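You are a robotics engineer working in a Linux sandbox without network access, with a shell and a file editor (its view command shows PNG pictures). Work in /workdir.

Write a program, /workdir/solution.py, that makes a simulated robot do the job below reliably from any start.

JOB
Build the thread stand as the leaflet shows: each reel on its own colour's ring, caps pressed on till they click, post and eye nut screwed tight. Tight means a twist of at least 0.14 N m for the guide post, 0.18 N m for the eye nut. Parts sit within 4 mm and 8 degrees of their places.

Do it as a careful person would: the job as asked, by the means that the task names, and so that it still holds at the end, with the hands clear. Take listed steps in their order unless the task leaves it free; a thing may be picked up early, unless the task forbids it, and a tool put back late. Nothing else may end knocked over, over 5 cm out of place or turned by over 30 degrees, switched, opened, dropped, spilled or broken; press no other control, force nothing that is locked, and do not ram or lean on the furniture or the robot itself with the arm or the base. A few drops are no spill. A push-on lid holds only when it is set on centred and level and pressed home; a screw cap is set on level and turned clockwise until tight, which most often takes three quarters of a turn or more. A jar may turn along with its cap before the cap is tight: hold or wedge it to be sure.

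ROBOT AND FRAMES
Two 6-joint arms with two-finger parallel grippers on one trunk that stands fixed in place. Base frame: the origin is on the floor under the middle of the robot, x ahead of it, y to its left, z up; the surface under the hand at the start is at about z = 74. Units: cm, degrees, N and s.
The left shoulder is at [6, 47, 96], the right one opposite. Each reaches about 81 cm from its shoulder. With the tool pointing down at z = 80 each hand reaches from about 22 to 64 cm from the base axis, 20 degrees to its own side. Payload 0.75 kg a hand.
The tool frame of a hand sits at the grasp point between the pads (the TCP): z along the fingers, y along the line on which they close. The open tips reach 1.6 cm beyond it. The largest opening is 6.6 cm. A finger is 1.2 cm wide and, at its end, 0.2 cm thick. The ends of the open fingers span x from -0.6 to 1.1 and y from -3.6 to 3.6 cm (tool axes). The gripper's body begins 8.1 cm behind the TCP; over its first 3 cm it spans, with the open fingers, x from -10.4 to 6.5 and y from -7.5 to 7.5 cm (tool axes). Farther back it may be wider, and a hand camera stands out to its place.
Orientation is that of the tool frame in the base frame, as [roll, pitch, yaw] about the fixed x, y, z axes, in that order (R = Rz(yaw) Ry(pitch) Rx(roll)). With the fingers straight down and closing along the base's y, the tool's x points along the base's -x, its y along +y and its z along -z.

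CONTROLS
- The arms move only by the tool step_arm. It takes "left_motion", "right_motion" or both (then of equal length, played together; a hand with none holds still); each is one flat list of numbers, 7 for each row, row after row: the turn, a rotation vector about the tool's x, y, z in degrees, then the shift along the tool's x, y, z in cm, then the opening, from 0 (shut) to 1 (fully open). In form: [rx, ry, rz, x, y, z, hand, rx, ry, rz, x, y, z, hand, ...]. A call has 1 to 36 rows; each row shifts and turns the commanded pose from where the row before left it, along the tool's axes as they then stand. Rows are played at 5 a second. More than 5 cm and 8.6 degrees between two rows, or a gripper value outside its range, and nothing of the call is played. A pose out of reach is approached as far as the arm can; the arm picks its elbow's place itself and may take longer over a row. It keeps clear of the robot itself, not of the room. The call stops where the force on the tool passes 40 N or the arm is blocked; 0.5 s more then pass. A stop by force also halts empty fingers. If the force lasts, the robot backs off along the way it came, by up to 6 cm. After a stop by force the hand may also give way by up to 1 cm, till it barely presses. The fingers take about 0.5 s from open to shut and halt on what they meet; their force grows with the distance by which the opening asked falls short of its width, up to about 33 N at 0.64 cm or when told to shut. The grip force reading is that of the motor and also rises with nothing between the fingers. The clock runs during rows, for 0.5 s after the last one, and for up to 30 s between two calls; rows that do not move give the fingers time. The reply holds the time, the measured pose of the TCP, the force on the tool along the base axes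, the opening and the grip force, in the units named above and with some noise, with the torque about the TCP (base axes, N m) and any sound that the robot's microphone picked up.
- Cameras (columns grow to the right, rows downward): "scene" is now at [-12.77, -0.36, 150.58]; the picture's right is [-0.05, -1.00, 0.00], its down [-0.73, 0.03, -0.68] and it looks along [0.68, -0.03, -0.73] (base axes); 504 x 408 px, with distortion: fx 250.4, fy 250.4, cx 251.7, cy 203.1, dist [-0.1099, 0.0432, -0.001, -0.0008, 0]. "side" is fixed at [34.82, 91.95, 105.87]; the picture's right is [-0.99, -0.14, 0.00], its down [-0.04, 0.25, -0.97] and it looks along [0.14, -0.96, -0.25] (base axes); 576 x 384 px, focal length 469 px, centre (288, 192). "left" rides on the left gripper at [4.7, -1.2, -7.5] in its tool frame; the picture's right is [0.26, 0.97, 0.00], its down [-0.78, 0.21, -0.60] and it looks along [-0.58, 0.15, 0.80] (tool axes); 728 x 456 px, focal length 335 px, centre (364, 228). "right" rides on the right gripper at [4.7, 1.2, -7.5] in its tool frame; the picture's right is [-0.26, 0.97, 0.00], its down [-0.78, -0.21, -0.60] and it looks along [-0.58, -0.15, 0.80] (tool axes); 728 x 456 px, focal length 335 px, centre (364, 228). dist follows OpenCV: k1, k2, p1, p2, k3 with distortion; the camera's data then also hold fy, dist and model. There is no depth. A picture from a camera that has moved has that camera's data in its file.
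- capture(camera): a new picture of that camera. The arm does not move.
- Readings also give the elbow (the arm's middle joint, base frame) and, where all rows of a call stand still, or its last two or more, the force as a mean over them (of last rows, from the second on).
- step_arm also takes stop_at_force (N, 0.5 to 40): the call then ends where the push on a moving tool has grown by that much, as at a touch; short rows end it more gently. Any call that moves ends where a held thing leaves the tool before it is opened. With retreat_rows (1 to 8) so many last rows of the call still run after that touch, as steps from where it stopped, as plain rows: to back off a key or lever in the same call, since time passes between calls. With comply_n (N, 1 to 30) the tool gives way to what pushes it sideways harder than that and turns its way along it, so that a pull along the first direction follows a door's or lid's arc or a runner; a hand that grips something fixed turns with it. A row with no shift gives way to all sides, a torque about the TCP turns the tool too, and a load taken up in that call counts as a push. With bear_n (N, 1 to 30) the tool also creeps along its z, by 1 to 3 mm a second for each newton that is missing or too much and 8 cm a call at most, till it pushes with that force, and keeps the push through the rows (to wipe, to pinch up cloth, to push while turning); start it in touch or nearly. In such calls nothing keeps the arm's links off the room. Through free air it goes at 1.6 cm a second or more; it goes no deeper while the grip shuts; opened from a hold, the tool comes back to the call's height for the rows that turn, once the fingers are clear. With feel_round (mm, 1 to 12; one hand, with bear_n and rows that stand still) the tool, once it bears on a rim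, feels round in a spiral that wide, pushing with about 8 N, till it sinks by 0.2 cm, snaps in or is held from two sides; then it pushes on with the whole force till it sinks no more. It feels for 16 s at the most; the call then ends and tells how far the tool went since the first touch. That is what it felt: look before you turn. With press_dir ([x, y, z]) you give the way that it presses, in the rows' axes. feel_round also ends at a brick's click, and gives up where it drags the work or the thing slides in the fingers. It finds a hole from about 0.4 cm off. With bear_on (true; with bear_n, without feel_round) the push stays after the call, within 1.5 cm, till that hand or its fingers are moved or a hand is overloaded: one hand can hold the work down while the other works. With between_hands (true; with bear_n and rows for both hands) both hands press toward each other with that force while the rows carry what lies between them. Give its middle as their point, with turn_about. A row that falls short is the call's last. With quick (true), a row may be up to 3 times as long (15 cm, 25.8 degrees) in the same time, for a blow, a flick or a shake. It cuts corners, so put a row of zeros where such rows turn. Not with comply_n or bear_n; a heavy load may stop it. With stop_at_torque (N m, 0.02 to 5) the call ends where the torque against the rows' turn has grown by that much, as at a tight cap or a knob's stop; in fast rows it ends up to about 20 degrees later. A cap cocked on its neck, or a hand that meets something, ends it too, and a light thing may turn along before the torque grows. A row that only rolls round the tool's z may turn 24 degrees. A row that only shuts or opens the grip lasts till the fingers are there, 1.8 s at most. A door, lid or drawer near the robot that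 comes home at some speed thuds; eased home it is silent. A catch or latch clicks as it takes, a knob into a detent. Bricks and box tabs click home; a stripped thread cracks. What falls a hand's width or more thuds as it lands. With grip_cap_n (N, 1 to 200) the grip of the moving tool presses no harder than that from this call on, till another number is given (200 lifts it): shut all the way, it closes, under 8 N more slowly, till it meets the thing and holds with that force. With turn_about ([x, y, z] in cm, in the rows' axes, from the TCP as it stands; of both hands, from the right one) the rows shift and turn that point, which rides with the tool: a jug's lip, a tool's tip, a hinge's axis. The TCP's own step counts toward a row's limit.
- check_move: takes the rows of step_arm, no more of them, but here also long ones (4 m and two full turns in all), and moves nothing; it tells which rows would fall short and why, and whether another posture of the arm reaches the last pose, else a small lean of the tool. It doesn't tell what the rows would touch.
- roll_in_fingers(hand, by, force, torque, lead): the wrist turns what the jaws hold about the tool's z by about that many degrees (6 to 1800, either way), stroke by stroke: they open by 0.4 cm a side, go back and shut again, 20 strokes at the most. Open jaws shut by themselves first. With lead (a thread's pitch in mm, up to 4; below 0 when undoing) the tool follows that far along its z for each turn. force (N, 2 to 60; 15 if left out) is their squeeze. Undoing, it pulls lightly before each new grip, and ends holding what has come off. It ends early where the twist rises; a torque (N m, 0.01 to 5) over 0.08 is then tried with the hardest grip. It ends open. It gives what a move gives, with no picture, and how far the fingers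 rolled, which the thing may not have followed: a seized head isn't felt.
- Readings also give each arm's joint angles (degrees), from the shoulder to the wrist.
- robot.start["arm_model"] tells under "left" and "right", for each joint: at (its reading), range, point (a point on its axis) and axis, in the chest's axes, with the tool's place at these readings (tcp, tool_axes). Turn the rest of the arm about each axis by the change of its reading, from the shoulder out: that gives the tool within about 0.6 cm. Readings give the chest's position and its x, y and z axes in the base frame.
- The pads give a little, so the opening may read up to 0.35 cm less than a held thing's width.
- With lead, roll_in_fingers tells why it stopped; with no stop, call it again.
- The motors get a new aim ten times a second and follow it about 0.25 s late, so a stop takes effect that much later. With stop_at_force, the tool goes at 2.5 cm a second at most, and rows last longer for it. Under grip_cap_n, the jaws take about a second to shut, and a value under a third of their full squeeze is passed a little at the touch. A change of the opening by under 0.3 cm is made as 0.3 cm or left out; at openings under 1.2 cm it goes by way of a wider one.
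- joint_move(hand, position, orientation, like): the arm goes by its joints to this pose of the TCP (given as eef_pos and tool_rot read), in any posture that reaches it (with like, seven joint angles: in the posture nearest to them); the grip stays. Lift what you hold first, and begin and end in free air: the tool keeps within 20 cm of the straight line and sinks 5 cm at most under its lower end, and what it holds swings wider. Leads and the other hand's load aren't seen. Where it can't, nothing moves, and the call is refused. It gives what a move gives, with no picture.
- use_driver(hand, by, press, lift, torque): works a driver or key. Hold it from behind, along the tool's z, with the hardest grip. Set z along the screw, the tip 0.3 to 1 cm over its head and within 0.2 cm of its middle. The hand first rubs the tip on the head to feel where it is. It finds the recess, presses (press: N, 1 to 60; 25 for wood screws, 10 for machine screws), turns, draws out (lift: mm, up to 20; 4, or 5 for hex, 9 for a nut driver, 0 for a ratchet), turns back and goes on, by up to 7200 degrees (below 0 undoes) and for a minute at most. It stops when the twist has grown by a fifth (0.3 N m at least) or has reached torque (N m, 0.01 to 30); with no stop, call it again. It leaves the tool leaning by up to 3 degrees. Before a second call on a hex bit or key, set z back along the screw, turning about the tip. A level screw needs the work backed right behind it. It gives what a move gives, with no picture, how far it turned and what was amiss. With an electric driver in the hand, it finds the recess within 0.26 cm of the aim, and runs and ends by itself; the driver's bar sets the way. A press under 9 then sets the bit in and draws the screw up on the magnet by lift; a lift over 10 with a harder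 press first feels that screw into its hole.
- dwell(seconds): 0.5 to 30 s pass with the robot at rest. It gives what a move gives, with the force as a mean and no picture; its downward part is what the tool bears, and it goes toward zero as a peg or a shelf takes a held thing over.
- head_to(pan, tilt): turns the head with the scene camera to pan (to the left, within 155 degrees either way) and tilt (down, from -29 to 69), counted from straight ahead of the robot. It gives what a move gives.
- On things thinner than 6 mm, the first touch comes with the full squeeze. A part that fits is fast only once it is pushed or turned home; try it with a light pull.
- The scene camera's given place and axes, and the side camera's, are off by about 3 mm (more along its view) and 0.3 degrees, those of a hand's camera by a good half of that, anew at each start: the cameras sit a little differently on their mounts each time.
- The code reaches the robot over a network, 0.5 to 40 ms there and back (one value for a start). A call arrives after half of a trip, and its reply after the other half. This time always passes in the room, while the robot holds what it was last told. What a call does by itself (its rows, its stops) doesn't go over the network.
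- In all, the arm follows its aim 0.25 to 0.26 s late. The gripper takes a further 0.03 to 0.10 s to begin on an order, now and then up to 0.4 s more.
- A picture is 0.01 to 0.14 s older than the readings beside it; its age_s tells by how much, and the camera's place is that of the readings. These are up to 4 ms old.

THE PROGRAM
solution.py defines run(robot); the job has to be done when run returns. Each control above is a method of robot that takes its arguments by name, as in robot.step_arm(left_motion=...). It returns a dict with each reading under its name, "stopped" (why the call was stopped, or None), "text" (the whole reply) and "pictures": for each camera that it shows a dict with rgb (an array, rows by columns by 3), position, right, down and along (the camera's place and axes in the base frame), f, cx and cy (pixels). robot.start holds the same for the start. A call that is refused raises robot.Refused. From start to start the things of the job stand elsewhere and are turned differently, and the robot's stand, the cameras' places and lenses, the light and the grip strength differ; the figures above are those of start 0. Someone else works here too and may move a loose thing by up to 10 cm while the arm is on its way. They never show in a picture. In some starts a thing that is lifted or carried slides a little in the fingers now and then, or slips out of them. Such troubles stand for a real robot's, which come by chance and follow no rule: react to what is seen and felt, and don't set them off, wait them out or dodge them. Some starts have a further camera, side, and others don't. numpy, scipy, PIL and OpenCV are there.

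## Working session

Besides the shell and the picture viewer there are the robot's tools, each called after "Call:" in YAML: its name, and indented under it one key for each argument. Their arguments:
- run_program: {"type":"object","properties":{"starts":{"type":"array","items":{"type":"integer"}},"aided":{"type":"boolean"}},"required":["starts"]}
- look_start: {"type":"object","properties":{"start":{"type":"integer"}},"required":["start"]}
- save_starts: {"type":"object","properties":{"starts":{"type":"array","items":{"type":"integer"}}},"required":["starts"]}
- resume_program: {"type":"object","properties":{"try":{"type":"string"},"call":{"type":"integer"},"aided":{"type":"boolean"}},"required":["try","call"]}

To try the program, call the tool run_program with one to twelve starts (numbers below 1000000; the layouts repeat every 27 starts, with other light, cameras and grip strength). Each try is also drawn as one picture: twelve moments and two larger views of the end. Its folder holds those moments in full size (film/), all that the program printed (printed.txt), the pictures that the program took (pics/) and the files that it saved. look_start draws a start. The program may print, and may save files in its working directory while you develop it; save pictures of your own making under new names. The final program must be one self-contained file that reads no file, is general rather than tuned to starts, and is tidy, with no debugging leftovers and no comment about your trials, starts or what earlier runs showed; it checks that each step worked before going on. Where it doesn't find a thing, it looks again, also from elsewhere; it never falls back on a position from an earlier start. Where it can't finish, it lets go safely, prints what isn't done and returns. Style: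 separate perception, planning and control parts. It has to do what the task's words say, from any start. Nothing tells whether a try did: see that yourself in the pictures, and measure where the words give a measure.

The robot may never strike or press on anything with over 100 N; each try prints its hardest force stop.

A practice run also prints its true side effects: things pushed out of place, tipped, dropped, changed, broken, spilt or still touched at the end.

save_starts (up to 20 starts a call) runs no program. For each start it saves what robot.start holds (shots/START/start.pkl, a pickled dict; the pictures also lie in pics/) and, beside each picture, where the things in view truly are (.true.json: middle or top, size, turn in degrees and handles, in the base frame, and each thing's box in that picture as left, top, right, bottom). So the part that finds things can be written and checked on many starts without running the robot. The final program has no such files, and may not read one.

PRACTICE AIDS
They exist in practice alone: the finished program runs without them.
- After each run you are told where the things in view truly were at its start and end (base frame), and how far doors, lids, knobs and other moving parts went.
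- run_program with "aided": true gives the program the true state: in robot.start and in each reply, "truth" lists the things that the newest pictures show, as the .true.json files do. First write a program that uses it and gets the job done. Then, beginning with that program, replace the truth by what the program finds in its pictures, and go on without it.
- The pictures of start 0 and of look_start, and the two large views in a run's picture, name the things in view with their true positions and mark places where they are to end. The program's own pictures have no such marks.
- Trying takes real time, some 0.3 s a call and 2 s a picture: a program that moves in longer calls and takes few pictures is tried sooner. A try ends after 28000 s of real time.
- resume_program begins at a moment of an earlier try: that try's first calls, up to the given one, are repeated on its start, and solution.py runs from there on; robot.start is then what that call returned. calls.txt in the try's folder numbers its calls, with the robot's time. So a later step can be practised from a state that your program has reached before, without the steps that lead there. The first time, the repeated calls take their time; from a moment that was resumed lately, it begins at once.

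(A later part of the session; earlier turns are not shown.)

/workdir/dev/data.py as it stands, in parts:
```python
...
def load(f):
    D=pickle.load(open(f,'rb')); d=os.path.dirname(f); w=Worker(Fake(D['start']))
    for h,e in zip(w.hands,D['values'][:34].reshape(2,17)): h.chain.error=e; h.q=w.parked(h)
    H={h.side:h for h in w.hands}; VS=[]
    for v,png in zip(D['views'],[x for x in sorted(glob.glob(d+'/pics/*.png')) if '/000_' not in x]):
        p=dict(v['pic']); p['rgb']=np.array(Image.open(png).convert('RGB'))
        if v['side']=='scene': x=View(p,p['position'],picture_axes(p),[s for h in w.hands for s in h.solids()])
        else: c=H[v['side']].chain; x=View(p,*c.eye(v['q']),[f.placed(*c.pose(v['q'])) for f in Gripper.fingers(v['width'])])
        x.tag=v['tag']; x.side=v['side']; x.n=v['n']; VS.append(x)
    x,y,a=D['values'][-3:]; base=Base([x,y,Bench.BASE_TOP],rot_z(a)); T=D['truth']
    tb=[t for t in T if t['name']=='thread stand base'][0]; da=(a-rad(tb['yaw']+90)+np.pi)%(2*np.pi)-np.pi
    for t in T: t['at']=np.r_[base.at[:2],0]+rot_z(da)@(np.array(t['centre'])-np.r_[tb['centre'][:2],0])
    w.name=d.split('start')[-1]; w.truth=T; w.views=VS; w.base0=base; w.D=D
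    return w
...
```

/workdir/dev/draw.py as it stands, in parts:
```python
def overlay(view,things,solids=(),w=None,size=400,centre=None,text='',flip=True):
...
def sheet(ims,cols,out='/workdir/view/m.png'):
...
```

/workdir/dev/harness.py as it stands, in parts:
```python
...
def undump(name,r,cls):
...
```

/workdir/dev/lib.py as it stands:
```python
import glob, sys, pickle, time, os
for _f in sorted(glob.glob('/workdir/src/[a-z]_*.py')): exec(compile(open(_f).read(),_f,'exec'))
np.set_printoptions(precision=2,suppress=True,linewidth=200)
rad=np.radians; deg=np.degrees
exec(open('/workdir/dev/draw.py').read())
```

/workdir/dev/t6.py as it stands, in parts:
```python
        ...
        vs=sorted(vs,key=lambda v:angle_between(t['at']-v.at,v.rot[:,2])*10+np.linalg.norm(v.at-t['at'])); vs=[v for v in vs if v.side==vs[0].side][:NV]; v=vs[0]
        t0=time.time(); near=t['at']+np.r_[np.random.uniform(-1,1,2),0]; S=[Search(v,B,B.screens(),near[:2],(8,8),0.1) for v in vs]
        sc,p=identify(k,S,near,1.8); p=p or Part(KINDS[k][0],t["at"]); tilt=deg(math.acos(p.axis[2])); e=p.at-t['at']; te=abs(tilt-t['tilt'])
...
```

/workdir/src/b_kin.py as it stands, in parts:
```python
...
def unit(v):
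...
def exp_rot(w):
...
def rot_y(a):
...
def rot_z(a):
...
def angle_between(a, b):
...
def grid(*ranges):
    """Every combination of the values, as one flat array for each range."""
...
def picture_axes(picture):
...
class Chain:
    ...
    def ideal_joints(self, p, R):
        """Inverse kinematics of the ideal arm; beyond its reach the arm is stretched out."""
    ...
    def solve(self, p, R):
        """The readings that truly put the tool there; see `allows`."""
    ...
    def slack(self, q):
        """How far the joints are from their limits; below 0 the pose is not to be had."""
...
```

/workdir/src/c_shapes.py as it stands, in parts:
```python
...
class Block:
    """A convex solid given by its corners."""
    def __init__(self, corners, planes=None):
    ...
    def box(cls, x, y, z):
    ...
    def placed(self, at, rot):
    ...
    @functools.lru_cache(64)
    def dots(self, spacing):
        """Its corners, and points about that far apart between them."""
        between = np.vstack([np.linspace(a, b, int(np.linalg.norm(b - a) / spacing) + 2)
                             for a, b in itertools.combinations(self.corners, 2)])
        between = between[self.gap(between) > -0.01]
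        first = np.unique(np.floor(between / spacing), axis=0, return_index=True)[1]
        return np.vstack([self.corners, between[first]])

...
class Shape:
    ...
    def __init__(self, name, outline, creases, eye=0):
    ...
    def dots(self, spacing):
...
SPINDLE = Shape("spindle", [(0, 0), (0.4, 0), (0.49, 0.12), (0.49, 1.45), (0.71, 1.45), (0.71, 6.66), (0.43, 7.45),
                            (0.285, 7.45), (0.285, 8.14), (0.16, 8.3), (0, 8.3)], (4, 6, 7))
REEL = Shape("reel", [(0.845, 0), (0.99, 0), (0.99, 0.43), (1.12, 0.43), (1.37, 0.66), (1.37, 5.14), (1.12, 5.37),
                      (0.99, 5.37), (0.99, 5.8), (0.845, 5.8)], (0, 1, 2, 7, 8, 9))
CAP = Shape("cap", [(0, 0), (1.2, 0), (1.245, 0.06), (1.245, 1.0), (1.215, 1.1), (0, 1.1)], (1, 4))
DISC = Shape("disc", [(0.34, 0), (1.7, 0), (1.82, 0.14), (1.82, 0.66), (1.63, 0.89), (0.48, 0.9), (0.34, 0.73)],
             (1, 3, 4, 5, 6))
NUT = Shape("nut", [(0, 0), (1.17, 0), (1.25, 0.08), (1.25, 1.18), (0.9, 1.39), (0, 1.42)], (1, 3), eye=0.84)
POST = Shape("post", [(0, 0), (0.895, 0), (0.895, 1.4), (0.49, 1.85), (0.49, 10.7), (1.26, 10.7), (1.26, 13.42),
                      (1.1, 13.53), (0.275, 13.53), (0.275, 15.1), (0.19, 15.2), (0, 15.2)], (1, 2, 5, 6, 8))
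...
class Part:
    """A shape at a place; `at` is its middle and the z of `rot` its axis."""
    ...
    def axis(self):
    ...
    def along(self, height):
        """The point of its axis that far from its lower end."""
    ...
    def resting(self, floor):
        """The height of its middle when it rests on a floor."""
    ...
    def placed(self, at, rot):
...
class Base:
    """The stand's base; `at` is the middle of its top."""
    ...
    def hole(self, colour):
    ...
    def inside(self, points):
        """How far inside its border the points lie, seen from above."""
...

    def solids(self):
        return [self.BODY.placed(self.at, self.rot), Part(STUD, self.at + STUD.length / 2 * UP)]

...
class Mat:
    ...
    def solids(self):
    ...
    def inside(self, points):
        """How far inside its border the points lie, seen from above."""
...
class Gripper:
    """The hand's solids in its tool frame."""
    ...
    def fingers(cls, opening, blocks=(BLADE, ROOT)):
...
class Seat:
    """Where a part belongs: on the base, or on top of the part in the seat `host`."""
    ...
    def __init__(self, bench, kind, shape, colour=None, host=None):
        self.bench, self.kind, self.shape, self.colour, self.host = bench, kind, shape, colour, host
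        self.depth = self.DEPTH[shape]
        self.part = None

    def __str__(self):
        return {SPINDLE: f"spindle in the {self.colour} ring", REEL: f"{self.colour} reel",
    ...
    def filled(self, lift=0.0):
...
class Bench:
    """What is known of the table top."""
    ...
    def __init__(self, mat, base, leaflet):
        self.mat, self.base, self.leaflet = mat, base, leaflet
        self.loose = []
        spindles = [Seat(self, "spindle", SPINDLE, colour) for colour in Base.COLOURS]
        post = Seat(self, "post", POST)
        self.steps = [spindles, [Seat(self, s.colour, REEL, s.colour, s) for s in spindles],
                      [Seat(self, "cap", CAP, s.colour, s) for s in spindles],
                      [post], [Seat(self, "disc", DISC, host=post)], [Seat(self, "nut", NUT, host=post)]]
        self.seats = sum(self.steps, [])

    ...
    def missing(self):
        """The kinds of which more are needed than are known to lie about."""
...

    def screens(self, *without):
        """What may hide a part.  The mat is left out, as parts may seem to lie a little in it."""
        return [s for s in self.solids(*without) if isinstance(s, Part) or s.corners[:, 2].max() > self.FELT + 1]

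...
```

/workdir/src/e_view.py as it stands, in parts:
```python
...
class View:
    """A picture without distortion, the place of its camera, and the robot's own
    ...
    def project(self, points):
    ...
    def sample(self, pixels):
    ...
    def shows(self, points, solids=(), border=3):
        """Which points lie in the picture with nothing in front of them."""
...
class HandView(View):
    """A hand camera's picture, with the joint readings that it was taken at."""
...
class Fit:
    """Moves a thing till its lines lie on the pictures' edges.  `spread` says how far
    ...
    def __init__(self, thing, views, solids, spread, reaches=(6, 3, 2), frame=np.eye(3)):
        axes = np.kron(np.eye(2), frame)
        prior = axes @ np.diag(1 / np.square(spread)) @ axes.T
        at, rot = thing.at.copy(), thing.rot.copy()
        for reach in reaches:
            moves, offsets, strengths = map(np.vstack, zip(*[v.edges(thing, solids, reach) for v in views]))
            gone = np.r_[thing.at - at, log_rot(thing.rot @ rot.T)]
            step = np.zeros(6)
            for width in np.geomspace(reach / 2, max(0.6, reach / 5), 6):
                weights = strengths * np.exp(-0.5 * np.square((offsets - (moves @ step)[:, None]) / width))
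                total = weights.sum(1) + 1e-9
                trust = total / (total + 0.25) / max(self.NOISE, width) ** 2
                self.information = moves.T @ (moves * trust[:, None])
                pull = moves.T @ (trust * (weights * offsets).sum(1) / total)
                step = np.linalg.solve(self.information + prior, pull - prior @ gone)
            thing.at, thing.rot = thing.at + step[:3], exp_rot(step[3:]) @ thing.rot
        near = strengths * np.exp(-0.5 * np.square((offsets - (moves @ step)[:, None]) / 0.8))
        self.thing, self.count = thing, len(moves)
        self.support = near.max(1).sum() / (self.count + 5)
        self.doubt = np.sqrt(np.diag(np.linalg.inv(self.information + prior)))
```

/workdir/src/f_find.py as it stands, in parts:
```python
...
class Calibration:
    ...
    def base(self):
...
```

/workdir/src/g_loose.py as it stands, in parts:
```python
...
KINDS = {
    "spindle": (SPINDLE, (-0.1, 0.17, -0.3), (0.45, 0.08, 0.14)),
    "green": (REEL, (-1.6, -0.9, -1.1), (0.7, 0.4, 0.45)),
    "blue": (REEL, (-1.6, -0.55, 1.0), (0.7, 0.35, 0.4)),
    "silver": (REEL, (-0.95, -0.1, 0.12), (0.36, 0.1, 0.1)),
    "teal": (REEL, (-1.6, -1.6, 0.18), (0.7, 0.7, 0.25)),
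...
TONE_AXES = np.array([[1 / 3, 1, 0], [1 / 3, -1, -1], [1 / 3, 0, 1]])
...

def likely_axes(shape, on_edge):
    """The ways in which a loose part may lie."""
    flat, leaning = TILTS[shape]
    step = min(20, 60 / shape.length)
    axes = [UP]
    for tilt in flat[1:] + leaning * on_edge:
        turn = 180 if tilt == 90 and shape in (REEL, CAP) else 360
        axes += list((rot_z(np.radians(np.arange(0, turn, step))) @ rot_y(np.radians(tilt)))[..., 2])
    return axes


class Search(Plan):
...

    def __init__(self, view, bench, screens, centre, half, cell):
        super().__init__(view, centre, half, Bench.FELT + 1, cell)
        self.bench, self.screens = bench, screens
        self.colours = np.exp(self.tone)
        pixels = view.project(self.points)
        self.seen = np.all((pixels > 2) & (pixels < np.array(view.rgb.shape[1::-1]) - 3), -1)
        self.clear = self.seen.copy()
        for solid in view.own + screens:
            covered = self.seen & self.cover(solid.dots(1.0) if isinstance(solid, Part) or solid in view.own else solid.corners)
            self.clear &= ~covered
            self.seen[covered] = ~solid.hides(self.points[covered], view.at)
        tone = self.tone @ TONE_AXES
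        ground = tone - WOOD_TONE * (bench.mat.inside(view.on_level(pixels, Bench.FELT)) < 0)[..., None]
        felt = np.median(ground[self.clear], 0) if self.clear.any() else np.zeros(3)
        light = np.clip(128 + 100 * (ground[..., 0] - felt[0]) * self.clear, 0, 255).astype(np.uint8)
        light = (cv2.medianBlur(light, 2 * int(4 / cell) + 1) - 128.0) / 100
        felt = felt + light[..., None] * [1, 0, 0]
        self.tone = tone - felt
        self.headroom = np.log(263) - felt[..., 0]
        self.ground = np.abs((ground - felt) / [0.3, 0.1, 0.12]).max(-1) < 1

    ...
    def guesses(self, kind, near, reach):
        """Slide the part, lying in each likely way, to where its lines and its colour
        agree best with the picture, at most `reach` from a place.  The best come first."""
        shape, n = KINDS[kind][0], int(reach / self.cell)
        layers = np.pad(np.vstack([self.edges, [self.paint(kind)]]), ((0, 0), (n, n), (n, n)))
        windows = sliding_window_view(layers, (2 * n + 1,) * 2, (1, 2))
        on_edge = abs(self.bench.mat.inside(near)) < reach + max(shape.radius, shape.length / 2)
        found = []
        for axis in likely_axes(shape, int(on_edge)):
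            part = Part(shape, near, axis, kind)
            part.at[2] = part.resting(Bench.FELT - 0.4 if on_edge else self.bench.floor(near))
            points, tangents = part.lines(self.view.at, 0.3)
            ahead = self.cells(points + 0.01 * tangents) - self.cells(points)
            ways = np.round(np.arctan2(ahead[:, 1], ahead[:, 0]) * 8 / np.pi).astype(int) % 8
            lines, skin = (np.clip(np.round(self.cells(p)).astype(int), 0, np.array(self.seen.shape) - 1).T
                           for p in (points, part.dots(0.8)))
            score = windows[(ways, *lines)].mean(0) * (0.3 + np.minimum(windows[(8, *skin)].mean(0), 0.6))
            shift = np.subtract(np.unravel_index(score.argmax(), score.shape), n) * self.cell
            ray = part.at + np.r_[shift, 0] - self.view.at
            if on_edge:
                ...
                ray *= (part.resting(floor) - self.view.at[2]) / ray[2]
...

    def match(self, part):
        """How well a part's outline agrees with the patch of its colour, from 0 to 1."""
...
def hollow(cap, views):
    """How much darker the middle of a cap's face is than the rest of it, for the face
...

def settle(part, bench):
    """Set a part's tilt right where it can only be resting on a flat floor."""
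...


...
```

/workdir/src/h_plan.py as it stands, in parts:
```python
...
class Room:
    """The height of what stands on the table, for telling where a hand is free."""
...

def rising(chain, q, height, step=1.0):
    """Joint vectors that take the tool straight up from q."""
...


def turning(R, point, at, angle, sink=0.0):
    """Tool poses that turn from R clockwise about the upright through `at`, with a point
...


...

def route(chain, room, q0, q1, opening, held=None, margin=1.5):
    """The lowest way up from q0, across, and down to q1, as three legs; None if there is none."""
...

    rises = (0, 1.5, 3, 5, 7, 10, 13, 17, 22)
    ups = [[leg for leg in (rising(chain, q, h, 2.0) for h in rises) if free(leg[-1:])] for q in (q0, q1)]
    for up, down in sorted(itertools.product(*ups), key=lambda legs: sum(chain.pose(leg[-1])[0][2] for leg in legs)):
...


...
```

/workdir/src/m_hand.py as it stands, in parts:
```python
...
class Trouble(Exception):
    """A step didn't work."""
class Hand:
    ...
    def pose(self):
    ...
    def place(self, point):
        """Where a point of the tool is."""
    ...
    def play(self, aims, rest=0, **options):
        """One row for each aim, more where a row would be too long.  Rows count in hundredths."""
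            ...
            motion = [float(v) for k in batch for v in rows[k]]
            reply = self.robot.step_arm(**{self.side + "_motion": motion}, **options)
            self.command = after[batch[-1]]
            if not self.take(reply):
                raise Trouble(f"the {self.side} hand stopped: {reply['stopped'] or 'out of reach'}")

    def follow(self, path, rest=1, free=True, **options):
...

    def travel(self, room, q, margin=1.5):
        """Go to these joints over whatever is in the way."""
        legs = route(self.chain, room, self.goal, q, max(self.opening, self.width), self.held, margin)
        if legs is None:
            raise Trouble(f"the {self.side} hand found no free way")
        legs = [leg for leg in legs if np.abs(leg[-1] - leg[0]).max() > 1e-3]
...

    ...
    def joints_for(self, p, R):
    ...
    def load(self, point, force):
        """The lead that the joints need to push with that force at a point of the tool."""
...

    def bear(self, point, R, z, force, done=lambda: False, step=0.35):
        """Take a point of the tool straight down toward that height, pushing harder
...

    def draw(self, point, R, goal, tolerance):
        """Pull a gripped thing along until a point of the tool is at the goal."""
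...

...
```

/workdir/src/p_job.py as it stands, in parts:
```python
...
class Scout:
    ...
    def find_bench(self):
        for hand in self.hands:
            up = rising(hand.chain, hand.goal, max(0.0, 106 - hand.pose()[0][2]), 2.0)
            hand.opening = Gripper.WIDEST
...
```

View /workdir/view/m.png

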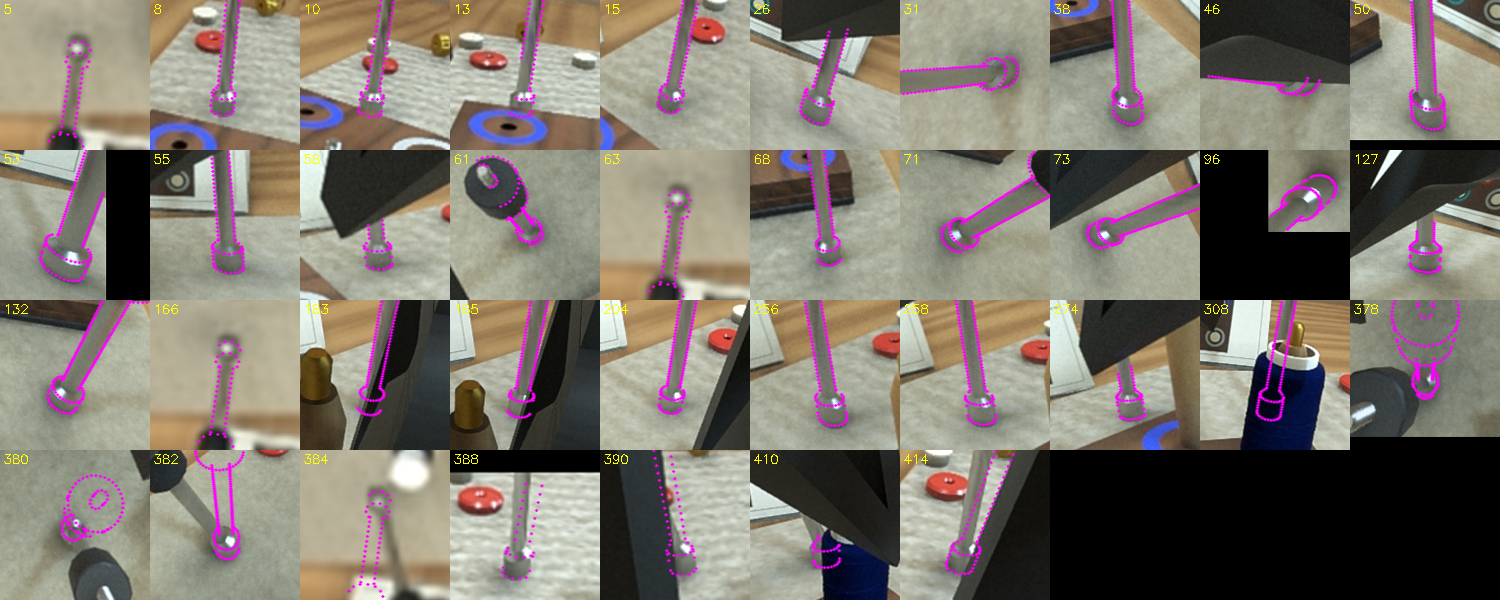

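```bash
cd /workdir; cat >> dev/harness.py <<'EOF'
import json
from PIL import Image
def loadview(f,C,width=4):
    p={k:(np.array(v) if isinstance(v,list) else v) for k,v in json.load(open(f)).items()}; p['rgb']=np.array(Image.open(f[:-4]+'png').convert('RGB')); side=f[:-5].split('_')[-1]
    if side not in C: return View(p,p['position'],picture_axes(p))
    c=C[side]; R=picture_axes(p)@c.eye_rot.T; return HandView(p,c,c.ideal_joints(p['position']-R@c.eye_at,R),width)
EOF
cat > dev/t10.py <<'EOF'
exec(open('/workdir/dev/harness.py').read())
d='/workdir/runs/012_start0'; w=undump(d+'/hauled.pkl',None,Builder); C=dict(zip(SIDES,w.chains)); ims=[]
post=[p for p in w.bench.loose if p.shape is POST][0]
for f in sorted(glob.glob(d+'/pics/*.json'))[4:]:
    n=int(os.path.basename(f).split('_')[0])
    if not 270<n<380: continue
    v=loadview(f,C); p,R=v.chain.pose(v.q)
    g=[b.placed(p,R).gap(post.dots(.5)).min() for b in Gripper.fingers(4)+Gripper.BODY]
    print(f[-14:],p,'z',R[:,2],'x',R[:,0],deg(v.q).round(),'gap',np.array(g).round(1))
    if v.shows(post.along(12)[None],[],5)[0] and ((post.at-v.at)@v.rot)[2]>2: ims.append(overlay(v,[post],[],size=200,text=str(n),centre=post.along(11),w=int(6*v.focal/np.linalg.norm(post.along(11)-v.at))))
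print(len(ims)); sheet(ims[:50],7)
EOF
python dev/t10.py
```

```text
274_right.json [38.03  0.52 85.17] z [ 0.75 -0.15 -0.65] x [-0.64  0.11 -0.76] [ 70.  48.  69. -51.  68. 105.] gap [10.9 10.9 13.1 13.1 16.5 16.5 16.  19.4]
/278_left.json [43.69 37.   80.68] z [-0.65 -0.14 -0.75] x [-0.74 -0.12  0.66] [ -7.  48.  75. -13. 100. -14.] gap [50.  41.  50.2 41.8 40.9 44.4 45.4 44.9]
/280_left.json [42.01 36.97 78.46] z [-0.66 -0.15 -0.74] x [-0.73 -0.12  0.67] [ -7.  48.  80. -14.  96. -13.] gap [50.5 40.6 50.6 41.6 41.3 44.8 45.8 45.3]
/287_left.json [41.01 37.09 80.23] z [-0.66 -0.15 -0.73] x [-0.72 -0.12  0.68] [ -8.  44.  83. -14.  96. -14.] gap [50.8 40.9 50.9 41.9 41.5 45.  46.  45.5]
/289_left.json [39.9  -7.04 93.21] z [ 0.66 -0.38 -0.65] x [-0.56  0.34 -0.76] [-65.  37.  73.  47.  40. -65.] gap [ 9.7  9.7 15.5 15.5 19.3 19.3 18.4 22.2]
/291_left.json [40.85 -7.92 91.  ] z [ 0.66 -0.38 -0.65] x [-0.55  0.35 -0.76] [-64.  41.  71.  49.  38. -66.] gap [ 7.7  7.7 13.2 13.2 17.  17.  16.1 19.9]
/308_left.json [38.59 -6.37 86.57] z [ 0.65 -0.36 -0.67] x [-0.58  0.35 -0.74] [-66.  41.  79.  57.  35. -78.] gap [ 9.4  9.4 12.4 12.4 15.8 15.8 14.9 18.7]
/311_left.json [38.91 40.89 80.59] z [ 0.11 -0.04 -0.99] x [-0.97  0.19 -0.12] [ -9.  13. 128.  -2.  35.   3.] gap [49.7 40.7 49.9 41.6 40.7 44.2 45.2 44.7]
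/313_left.json [38.77 41.12 77.44] z [ 0.1  -0.04 -0.99] x [-0.98  0.18 -0.1 ] [ -9.  18. 128.  -3.  30.   4.] gap [50.4 39.9 50.5 41.1 41.1 44.6 45.6 45.1]
/321_left.json [39.17 41.25 79.57] z [ 0.1  -0.05 -0.99] x [-0.97  0.2  -0.11] [ -8.  15. 128.  -4.  34.   7.] gap [49.8 40.8 50.  41.7 40.9 44.4 45.4 44.9]
/323_left.json [42.1   1.48 90.07] z [ 0.03  0.01 -1.  ] x [-0.15 -0.99 -0.01] [ -51.   55.   31.    1.   96. -133.] gap [11.8  9.3 14.6  9.9  9.1 12.5  8.2 10.9]
/325_left.json [42.    1.17 87.59] z [ 0.07  0.02 -1.  ] x [-0.15 -0.99 -0.03] [ -52.   54.   38.    4.   89. -134.] gap [12.   8.5 14.6  8.3  7.7 12.2  7.3  8.6]
/341_left.json [40.87  0.64 90.85] z [ 0.06 -0.   -1.  ] x [-0.18 -0.98 -0.01] [ -53.   52.   35.    3.   93. -133.] gap [12.5  9.1 15.4  9.7  9.2 11.2  9.5 12.1]
344_right.json [ 46.59 -25.63  81.65] z [ 0.01  0.   -1.  ] x [-0.94 -0.34 -0.01] [27. 31. 92.  4. 56.  7.] gap [ 6.7 11.8  6.6 12.   5.2  5.9 10.7  6.4]
346_right.json [ 46.41 -25.79  78.61] z [-0. -0. -1.] x [-0.94 -0.35  0.  ] [27. 35. 93.  4. 52.  7.] gap [ 6.5 12.1  6.4 12.2  5.5  5.9 11.   6.4]
355_right.json [ 46.93 -25.93  80.4 ] z [-0.   -0.01 -1.  ] x [-0.94 -0.34  0.  ] [26. 33. 92.  3. 55.  7.] gap [ 6.1 12.4  6.1 12.5  4.9  6.3 10.4  6.8]
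357_right.json [42.34 -7.77 89.78] z [-0.08 -0.05 -1.  ] x [-0.69 -0.72  0.09] [46. 45. 51.  5. 89.  0.] gap [10.2  5.4 10.3  5.9  6.9  6.9  6.3  9.8]
359_right.json [42.27 -7.81 88.1 ] z [-0.07 -0.04 -1.  ] x [-0.69 -0.72  0.08] [46. 45. 55.  5. 86.  0.] gap [10.1  4.8 10.4  5.1  5.3  5.4  6.1  8.2]
375_right.json [42.3  -7.67 90.24] z [-0.08 -0.05 -1.  ] x [-0.7  -0.71  0.1 ] [46. 45. 50.  5. 91.  1.] gap [10.3  5.6 10.4  6.2  7.3  7.3  6.5 10.2]
378_right.json [ 51.78 -12.31  91.49] z [-0.01 -0.01 -1.  ] x [-0.33  0.94 -0.01] [ 36.  55.  29.   3.  97. 107.] gap [ 1.2  1.2  5.4  5.4  9.2  9.2  8.3 12.1]
4
```

View /workdir/view/m.png

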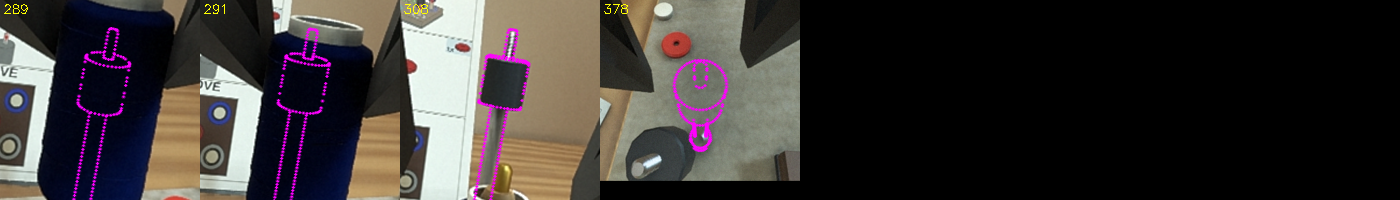

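```bash
cd /workdir; cat > dev/t11.py <<'EOF'
exec(open('/workdir/dev/harness.py').read())
d='/workdir/runs/012_start0'; w=undump(d+'/hauled.pkl',None,Builder); C=dict(zip(SIDES,w.chains)); ims=[]
post=[p for p in w.bench.loose if p.shape is POST][0]; B=w.bench
for s in B.steps[0][:2]+B.steps[1][:2]+B.steps[2][:1]: s.part=s.filled()
B.loose=[post]; room=Room(B.solids()); c=C['right']
for a,b in ((355,357),(375,378)):
    q0,q1=[loadview(d+'/pics/%d_right.json'%n,C).q for n in (a,b)]
    legs=route(c,room,q0,q1,4.0); print([len(l) for l in legs])
    for q in np.vstack(legs):
        p,R=c.pose(q); print(p,np.array([b.placed(p,R).gap(post.dots(.5)).min() for b in Gripper.fingers(4)+Gripper.BODY]).round(1))
EOF
python dev/t11.py
```

```text
[3, 9, 2]
[ 46.93 -25.93  80.4 ] [ 6.1 12.4  6.1 12.5  4.9  6.3 10.4  6.8]
[ 46.93 -25.93  81.9 ] [ 6.4 12.3  6.3 12.4  4.9  6.3 10.4  6.8]
[ 46.93 -25.93  83.4 ] [ 6.7 12.2  6.6 12.4  4.9  6.3 10.4  6.8]
[ 46.93 -25.93  83.4 ] [ 6.7 12.2  6.6 12.4  4.9  6.3 10.4  6.8]
[ 47.05 -24.62  83.81] [ 6.5 10.7  6.4 11.2  4.7  4.9 10.2  5.9]
[ 47.1  -22.67  84.43] [6.1 8.9 6.1 9.  4.2 3.6 9.7 4.8]
[ 46.92 -19.82  85.35] [5.6 6.1 5.6 6.1 4.5 2.8 9.  5.7]
[ 46.28 -16.4   86.51] [4.8 4.8 4.8 4.8 3.9 3.9 8.1 6.8]
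[ 45.21 -13.1   87.69] [4.4 3.9 4.4 4.  5.  5.  7.  7.9]
[ 44.03 -10.53  88.66] [6.8 3.2 6.9 3.7 5.9 5.9 6.7 8.8]
[43.06 -8.86 89.33] [8.9 3.9 9.  4.5 6.5 6.5 6.1 9.4]
[42.34 -7.77 89.78] [10.2  5.4 10.3  5.9  6.9  6.9  6.3  9.8]
[42.34 -7.77 89.78] [10.2  5.4 10.3  5.9  6.9  6.9  6.3  9.8]
[42.34 -7.77 89.78] [10.2  5.4 10.3  5.9  6.9  6.9  6.3  9.8]
[2, 20, 7]
[42.3  -7.67 90.24] [10.3  5.6 10.4  6.2  7.3  7.3  6.5 10.2]
[42.3  -7.67 90.24] [10.3  5.6 10.4  6.2  7.3  7.3  6.5 10.2]
[42.3  -7.67 90.24] [10.3  5.6 10.4  6.2  7.3  7.3  6.5 10.2]
[42.49 -7.84 90.33] [ 9.8  5.2  9.9  5.8  7.4  7.4  6.5 10.3]
[42.69 -8.03 90.44] [ 9.2  4.7  9.3  5.5  7.5  7.5  6.8 10.4]
[42.92 -8.27 90.56] [ 8.5  4.5  8.6  5.   7.6  7.6  7.3 10.5]
[43.2  -8.55 90.71] [ 7.6  4.6  7.8  5.   7.8  7.8  7.8 10.7]
[43.52 -8.9  90.89] [ 6.6  5.1  6.8  5.6  7.9  7.9  8.4 10.8]
[43.89 -9.32 91.11] [ 6.   5.6  6.2  6.1  8.1  8.1  8.9 11. ]
[44.3  -9.81 91.35] [ 5.9  5.9  6.3  6.3  8.3  8.3  9.1 11.2]
[ 44.73 -10.36  91.62] [ 6.   6.   6.5  6.5  8.5  8.5  9.3 11.4]
[ 45.16 -10.95  91.9 ] [ 5.7  5.7  6.3  6.3  8.8  8.8  9.  11.7]
[ 45.58 -11.57  92.19] [ 5.1  5.1  5.7  5.7  9.   9.   8.3 11.9]
[ 45.98 -12.19  92.48] [ 4.2  4.5  5.4  5.4  9.2  9.2  8.3 12.1]
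[ 46.33 -12.79  92.75] [ 3.1  5.1  5.5  5.9  9.3  9.3  8.4 12.2]
[ 46.63 -13.35  92.99] [ 2.5  5.9  5.7  6.7  9.5  9.5  8.6 12.4]
[ 46.89 -13.85  93.21] [ 2.8  6.4  5.8  7.2  9.6  9.6  8.7 12.5]
[ 47.1  -14.28  93.4 ] [ 3.1  6.7  5.9  7.4  9.7  9.7  8.8 12.6]
[ 47.26 -14.65  93.55] [ 3.2  6.8  6.   7.6  9.8  9.8  8.9 12.7]
[ 47.4  -14.95  93.68] [ 3.3  6.8  6.1  7.6  9.9  9.9  9.  12.8]
[ 47.5  -15.21  93.79] [ 3.3  6.8  6.1  7.6  9.9  9.9  9.  12.8]
[ 47.6  -15.44  93.89] [ 3.2  6.7  6.2  7.6 10.  10.   9.1 12.9]
[ 47.6  -15.44  93.89] [ 3.2  6.7  6.2  7.6 10.  10.   9.1 12.9]
[ 47.92 -15.2   92.49] [ 2.1  6.1  4.9  6.8  8.7  8.7  7.8 11.6]
[ 48.23 -14.97  91.04] [ 0.9  5.5  3.7  5.7  7.5  7.5  6.6 10.4]
[ 48.51 -14.76  89.56] [-0.2  4.9  2.3  4.9  6.1  6.1  5.2  9. ]
[ 48.76 -14.57  88.05] [-0.8  4.3  0.9  4.4  4.7  4.7  3.8  7.6]
[ 50.9  -12.96  91.07] [ 0.5  1.9  4.8  4.8  8.6  8.6  7.7 11.5]
[ 51.78 -12.31  91.49] [ 1.2  1.2  5.4  5.4  9.2  9.2  8.3 12.1]
```

```bash
cd /workdir; python - <<'EOF'
def sub(f,a,b):
    s=open(f).read(); assert s.count(a)==1,(f,a,s.count(a)); open(f,'w').write(s.replace(a,b))
def between(f,a,b,new):
    s=open(f).read(); i=s.index(a); j=s.index(b,i) if b else len(s); open(f,'w').write(s[:i]+new+s[j:])
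# ---- planning
between('src/h_plan.py','def rising(','def turning(','''def rising(chain, q, height, step=2.0):
    """Joint vectors that take the tool straight up from q, as far as it gets; at the
    end of its reach it leans to get higher."""
    p, R = chain.pose(q)
    rises = np.linspace(0, height, int(height / step) + 2)
    leans = np.radians(sorted(np.arange(-30, 40, 1.5), key=abs))
    turns = exp_rot(leans[:, None] * unit(np.cross(p - chain.shoulder, UP))) @ R
    paths = chain.solve(p + rises[:, None, None] * UP, turns)
    good = chain.slack(paths) > min(0.02, chain.slack(q) - 0.001)
    return paths[np.arange(len(rises)), good.argmax(1)][np.logical_and.accumulate(good.any(1))]


''')
sub('src/h_plan.py','(rising(chain, q, h, 2.0) for h in rises)','(rising(chain, q, h) for h in rises)')
sub('src/h_plan.py','def route(chain, room, q0, q1, opening, held=None, margin=1.5):','def route(chain, room, q0, q1, opening, held, margin):')
sub('src/p_job.py','max(0.0, 106 - hand.pose()[0][2]), 2.0)','max(0.0, 106 - hand.pose()[0][2]))')
sub('src/m_hand.py','''    def travel(self, room, q, margin=1.5):
        """Go to these joints over whatever is in the way."""
        legs = route(self.chain, room, self.goal, q, max(self.opening, self.width), self.held, margin)
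        if legs is None:
''','''    def travel(self, room, q, margin):
        """Go to these joints over whatever is in the way."""
        for gap in (margin, 0.7 * margin, 0.4 * margin):
            legs = route(self.chain, room, self.goal, q, max(self.opening, self.width), self.held, gap)
            if legs:
                break
        else:
''')
between('src/m_hand.py','    def bear(','    def draw(','''    def bear(self, point, z, force, done, step):
        """Take a point of the tool straight down toward that height, pushing harder
        where it sticks, until it stays with that force or `done` says so."""
        R = self.chain.pose(self.goal)[1]
        line, drift, push, stays = self.place(point)[:2], np.zeros(2), 0.0, 0
        for _ in range(int((self.place(point)[2] - z) / step) + 14):
            before = self.place(point)
            sink = np.clip(before[2] - z, 0.1, step)
            self.goal = self.joints_for(np.r_[line + drift, before[2] - sink] - R @ point, R)
            self.way = np.clip((self.goal - self.q) / np.radians(0.1), -1, 1)
            self.play([self.goal + self.sag + self.FRICTION * self.way + self.load(point, -push * UP)], 1)
            after = self.place(point)
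            drift = np.clip(drift + 0.5 * (line - after[:2]), -0.3, 0.3)
            stuck = before[2] - after[2] < 0.4 * step
            stays = stays + 1 if stuck and push >= force else 0
            if done() or after[2] < z - 0.45 or stays > (after[2] > z + 0.2):
                break
            push = min(force, push + 4.0 * stuck)

''')
sub('src/m_hand.py','''            reply = self.robot.step_arm(**{self.side + "_motion": motion}, **options)
''','''            try:
                reply = self.robot.step_arm(**{self.side + "_motion": motion}, **options)
            except self.robot.Refused as refusal:
                raise Trouble(f"the {self.side} hand's move was refused: {refusal}") from refusal
''')
sub('src/m_hand.py','''    def solids(self):
        """The whole arm''','''    def has_part(self):
        """Are the fingers as far apart as the part that they should hold is wide?"""
        return self.held is not None and abs(self.width - 2 * self.held.shape.radius + 0.1) < 0.35

    def solids(self):
        """The whole arm''')
# ---- shapes
sub('src/c_shapes.py','''    def dots(self, spacing):
        """Points about that far apart all over it."""''','''    def overlaps(self, other):
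        core = min(self.shape.radius, self.shape.length / 2, other.shape.radius)
        return np.linalg.norm(self.at - other.at) < 1.5 * core or other.gap(self.dots(1.0)).min() < -0.4

    def dots(self, spacing):
        """Points about that far apart all over it."""''')
sub('src/c_shapes.py','''        self.part = None

''','''        self.part = None        # the part, once it is in or on
        self.done = False       # whether that is home and fast

''')
sub('src/c_shapes.py','''        self.loose = []
''','''        self.loose = []
        self.lost = []          # parts as they last were before they went missing
''')
sub('src/c_shapes.py','''        spindles = [Seat(self, "spindle", SPINDLE, colour) for colour in Base.COLOURS]
''','''        far_first = sorted(Base.COLOURS, key=lambda colour: -base.hole(colour)[0])
        spindles = [Seat(self, "spindle", SPINDLE, colour) for colour in far_first]
''')
between('src/c_shapes.py','    def screens(self','','''    def doubtful(self):
        """Solids that fill all the space where the missing parts are likely to be."""
        self.lost = [part for part in self.lost if part.kind in self.missing()]
        return [Block.box((x - 11, x + 11), (y - 11, y + 11), (self.TABLE, part.dots(1.0)[:, 2].max()))
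                for part in self.lost for x, y, _ in [part.at]]

    def screens(self, *without):
        """What may hide a part.  The mat is left out, as parts may seem to lie a little in it."""
        return [s for s in self.solids(*without) if isinstance(s, Part) or s.corners[:, 2].max() > self.FELT + 1]

    def floor(self, points):
        return np.select([self.base.inside(points) > 0, self.mat.inside(points) > 0], [self.BASE_TOP, self.FELT], self.TABLE)
''')
# ---- perception
sub('src/g_loose.py','''    def __init__(self, view, bench, screens, centre, half, cell):
        super().__init__(view, centre, half, Bench.FELT + 1, cell)
        self.bench, self.screens = bench, screens
''','''    def __init__(self, view, bench, centre, half, cell, on_base=False):
        super().__init__(view, centre, half, (Bench.BASE_TOP if on_base else Bench.FELT) + 1, cell)
        self.bench, self.on_base = bench, on_base
''')
sub('src/g_loose.py','for solid in view.own + screens:','for solid in view.own + bench.screens():')
sub('src/g_loose.py','''        on_edge = abs(self.bench.mat.inside(near)) < reach + max(shape.radius, shape.length / 2)
''','''        on_edge = not self.on_base and abs(self.bench.mat.inside(near)) < reach + max(shape.radius, shape.length / 2)
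        flat = Bench.BASE_TOP if self.on_base else Bench.FELT if self.bench.mat.inside(near) > 0 else Bench.TABLE
''')
sub('src/g_loose.py','Bench.FELT - 0.4 if on_edge else self.bench.floor(near))','Bench.FELT - 0.4 if on_edge else flat)')
between('src/g_loose.py','def settle(','','''def colour_of(reel, views):
    """Which of the four colours a reel's thread has."""
    tones = []
    for view in views:
        facing = unit(np.cross(reel.axis, np.cross(view.at - reel.at, reel.axis)))
        points = reel.at + np.linspace(-1.9, 1.9, 9)[:, None] * reel.axis + REEL.radius * facing
        tones += list(np.log(view.sample(view.project(points[:, None]))[view.shows(points), 0] + 8) @ TONE_AXES)
    hue = np.median(tones, 0)[1:] if tones else np.zeros(2)
    return min(Base.COLOURS, key=lambda kind: np.linalg.norm((hue - KINDS[kind][1][1:]) / np.sqrt(KINDS[kind][2][1:])))


def rested(part, bench, eye):
    """The part at rest on a flat floor, moved there along the line of sight; None if it
    seems to be propped on something."""
    tilt = angle_between(part.axis, UP)
    steady = min(np.radians(STEADY[part.shape]), key=lambda other: abs(other - tilt))
    floors = np.unique(bench.floor(part.dots(1.0)))
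    if part.shape is NUT and tilt > 0.8:
        steady = tilt
    flat = Part(part.shape, part.at, (rot_z(math.atan2(*part.axis[1::-1])) @ rot_y(steady))[:, 2], part.kind)
    sink = min(part.at[2] - flat.resting(floors), key=abs)
    if abs(sink) > 1.2 or len(floors) > 1 and (abs(steady - tilt) > 0.12 or abs(sink) > 0.3):
        return None
    flat.at -= sink * (eye - part.at) / (eye - part.at)[2]
    return flat


def follow_up(part, views, bench, spread=0.4):
    """The fit of a part that should be about where it was.  It is taken to rest on a flat
    floor unless the pictures clearly show otherwise."""
    screens = bench.screens(part)
    best = Fit(copy.copy(part), views, screens, [spread, spread, 0.25, 0.08, 0.08, 0.08], (12, 8, 5, 3, 2))
    least = best.support - 0.12
    for start in (part, best.thing):
        flat = rested(start, bench, views[-1].at)
        if flat:
            tilt = 0.08 if flat.shape is NUT and flat.axis[2] < 0.9 else 0.002
            Fit(flat, views, screens, [spread, spread, 0.02, tilt, tilt, 0.1], (12, 8, 5))
            fit = Fit(flat, views, screens, [0.1, 0.1, 0.1, tilt, tilt, 0.05], (3, 2))
            if fit.support > least:
                best, least = fit, fit.support + 0.02
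    return best


def identify(kind, searches, near, reach):
    """The part that best explains what the pictures show near a place, and how well, from 0 to 1."""
    views, bench = [s.view for s in searches], searches[0].bench

    def scored(fit):
        return fit.support * np.mean([s.match(fit.thing) for s in searches]) * min(1, fit.count / 40), fit.thing

    options = []
    for search in searches:
        for part in search.guesses(kind, near, reach)[:4]:
            Fit(part, [search.view], bench.screens(), [0.3, 0.3, 0.2, 0.15, 0.15, 0.15], (5, 3))
            options.append(scored(Fit(part, views, bench.screens(), [0.5, 0.5, 0.5, 0.2, 0.2, 0.2], (10, 6, 4, 3, 2))))
    score, part = scored(follow_up(max(options, key=lambda option: option[0])[1], views, bench, 0.2))
    if part.shape is CAP:
        darker, top = hollow(part, views)
        if top == (darker > 0.1):
            part = Part(CAP, part.at, -part.axis, kind)
    sunk = part.resting(bench.floor(part.dots(1.0)).min()) - part.at[2] > 0.5
    return 0 if sunk or part.shape is REEL and colour_of(part, views) != kind else score, part


def strips(shape, feet, axes, views, screens):
    """For each way that a slender part might stand, how clearly a strip of its width
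    stands out there in the pictures, from 0 to 1."""
    heights = np.linspace(0.22, 0.78, 9) * shape.length
    radii = np.interp(heights - shape.length / 2, *shape.outline[1:-1].T[::-1])
    middles = feet[:, None] + heights[:, None] * axes[:, None]
    total, count = 0, 3
    for view in views:
        across = unit(np.cross(axes[:, None], middles - view.at))
        blur = 1.5 * np.linalg.norm(middles - view.at, axis=-1) / view.focal + 0.12
        tones = [np.log(view.sample(view.project(middles + sign * (radii + out * blur)[..., None] * across)) + 8)
                 for sign in (1, -1) for out in (1, -1)]
        steps = np.minimum(*(np.linalg.norm(tones[k] - tones[k + 1], axis=-1) for k in (0, 2)))
        alike = np.linalg.norm(tones[0] - tones[2], axis=-1)
        shown = view.shows(middles.reshape(-1, 3), screens).reshape(steps.shape)
        total += (shown * np.tanh(steps / (0.15 + 0.3 * alike))).sum(1)
        count += shown.sum(1)
    return total / count


def find_standing(shape, views, bench, foot, reach):
    """The best fit of a slender part that stands upright near a place or leans on its foot there."""
    x, y = grid(*[np.arange(-reach, reach, 0.25)] * 2)
    upright = np.c_[foot[0] + x, foot[1] + y, 0 * x]
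    upright[:, 2] = bench.floor(upright)
    x, y = grid(*[np.arange(-0.4, 0.41, 0.02)] * 2)
    feet = np.vstack([upright, np.tile(foot, (len(x), 1))])
    axes = np.vstack([np.tile(UP, (len(upright), 1)), unit(np.c_[x, y, 1 + 0 * x])])
    scores, fits = strips(shape, feet, axes, views, bench.screens()), []
    middles = feet + shape.length / 2 * axes
    for _ in range(4):
        best = scores.argmax()
        fits.append(follow_up(Part(shape, middles[best], axes[best], shape.name), views, bench))
        scores[np.linalg.norm(middles - middles[best], axis=1) < 1] = 0
    return max(fits, key=lambda fit: fit.support * fit.clear)


def seen_in(seat, views):
    """The best fit of a part in a seat, be it home or not."""
    fits = [Fit(seat.filled(lift), views, seat.bench.screens(seat.part), [0.15, 0.15, 0.25, 0.03, 0.03, 0.001], (8, 5, 3, 2))
            for lift in np.arange(0, min(seat.depth, 1.5), 0.4)]
    return max(fits, key=lambda fit: fit.support - 0.1 * abs(fit.thing.at[2] - seat.filled().at[2]))


def held_in(view, held, doubt):
    """Where a part is between the fingers, in the tool frame.  It is taken to be within
    `doubt` of where it was, unless the picture clearly shows that it has slid."""
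    p, R = view.chain.pose(view.q)

    def fit(x, z, pitch, spread, reaches):
        part = Part(held.shape, Gripper.PAD + [x, 0, z] + rot_y(pitch) @ (held.at - Gripper.PAD),
                    rot_y(pitch) @ held.axis, held.kind).placed(p, R)
        return Fit(part, [view], [], spread * np.array([1, 0.5, 1, 0.2, 0.25, 0.2]), reaches, R)

    best = fit(0, 0, 0, doubt, (8, 5, 3, 2) if doubt > 0.1 else (3, 2))
    least = best.support + 0.08
    for start in itertools.product((0, -0.4, 0.4), (0, -0.4, 0.4), (0, -0.2, 0.2)):
        other = fit(*start, 0.25, (12, 8, 5, 3, 2))
        if other.support > least:
            best, least = other, other.support + 0.03
        if best.support > 0.55:
            break
    return best.thing.placed(-R.T @ p, R.T) if best.support > 0.3 else held
''')
sub('src/g_loose.py','''

def likely_axes''','''STEADY = {SPINDLE: (0, 90), REEL: (0, 90, 180), CAP: (0, 90, 180), POST: (0, 88), DISC: (0, 90, 180), NUT: (0,)}


def likely_axes''')
sub('src/e_view.py','''        self.doubt = np.sqrt(np.diag(np.linalg.inv(self.information + prior)))
''','''        self.clear = self.support > 0.42 and self.count > 25     # whether the pictures show it there
''')
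EOF
grep -n "\.doubt" src/*.py; sed -i 's/Search(v,B,B.screens(),/Search(v,B,/; s/w=Worker(/w=Scout(/' dev/t6.py dev/data.py; time python dev/t6.py 0,1,2,3,4,5,6,7,8,9,10,11 2
```

```text
16 green 0.85 [-0.6  -0.41 -0.1 ] tilt 90/90 rest -0.07 1.0s
16 cap 0.68 [-0.52 -0.13 -0.09] tilt 0/0 rest -0.04 0.8s
16 cap 0.82 [-0.7  -0.18 -0.12] tilt 0/0 rest -0.07 0.3s
16 nut 0.67 [-0.69 -0.12 -0.09] tilt 93/90 rest -0.02 0.8s
129 cap 0.83 [-0.12 -0.07 -0.02] tilt 8/0 rest -0.14 0.7s
129 nut 0.58 [ 0.04 -0.27 -0.13] tilt 102/90 rest 0.02 0.7s
133 nut 0.00 [-0.35 -0.26 -0.82] tilt 81/81 rest -0.78 0.7s
120 [0.   0.56 0.68 0.75]
real	2m16.451s
user	2m16.080s
sys	0m0.372s
```

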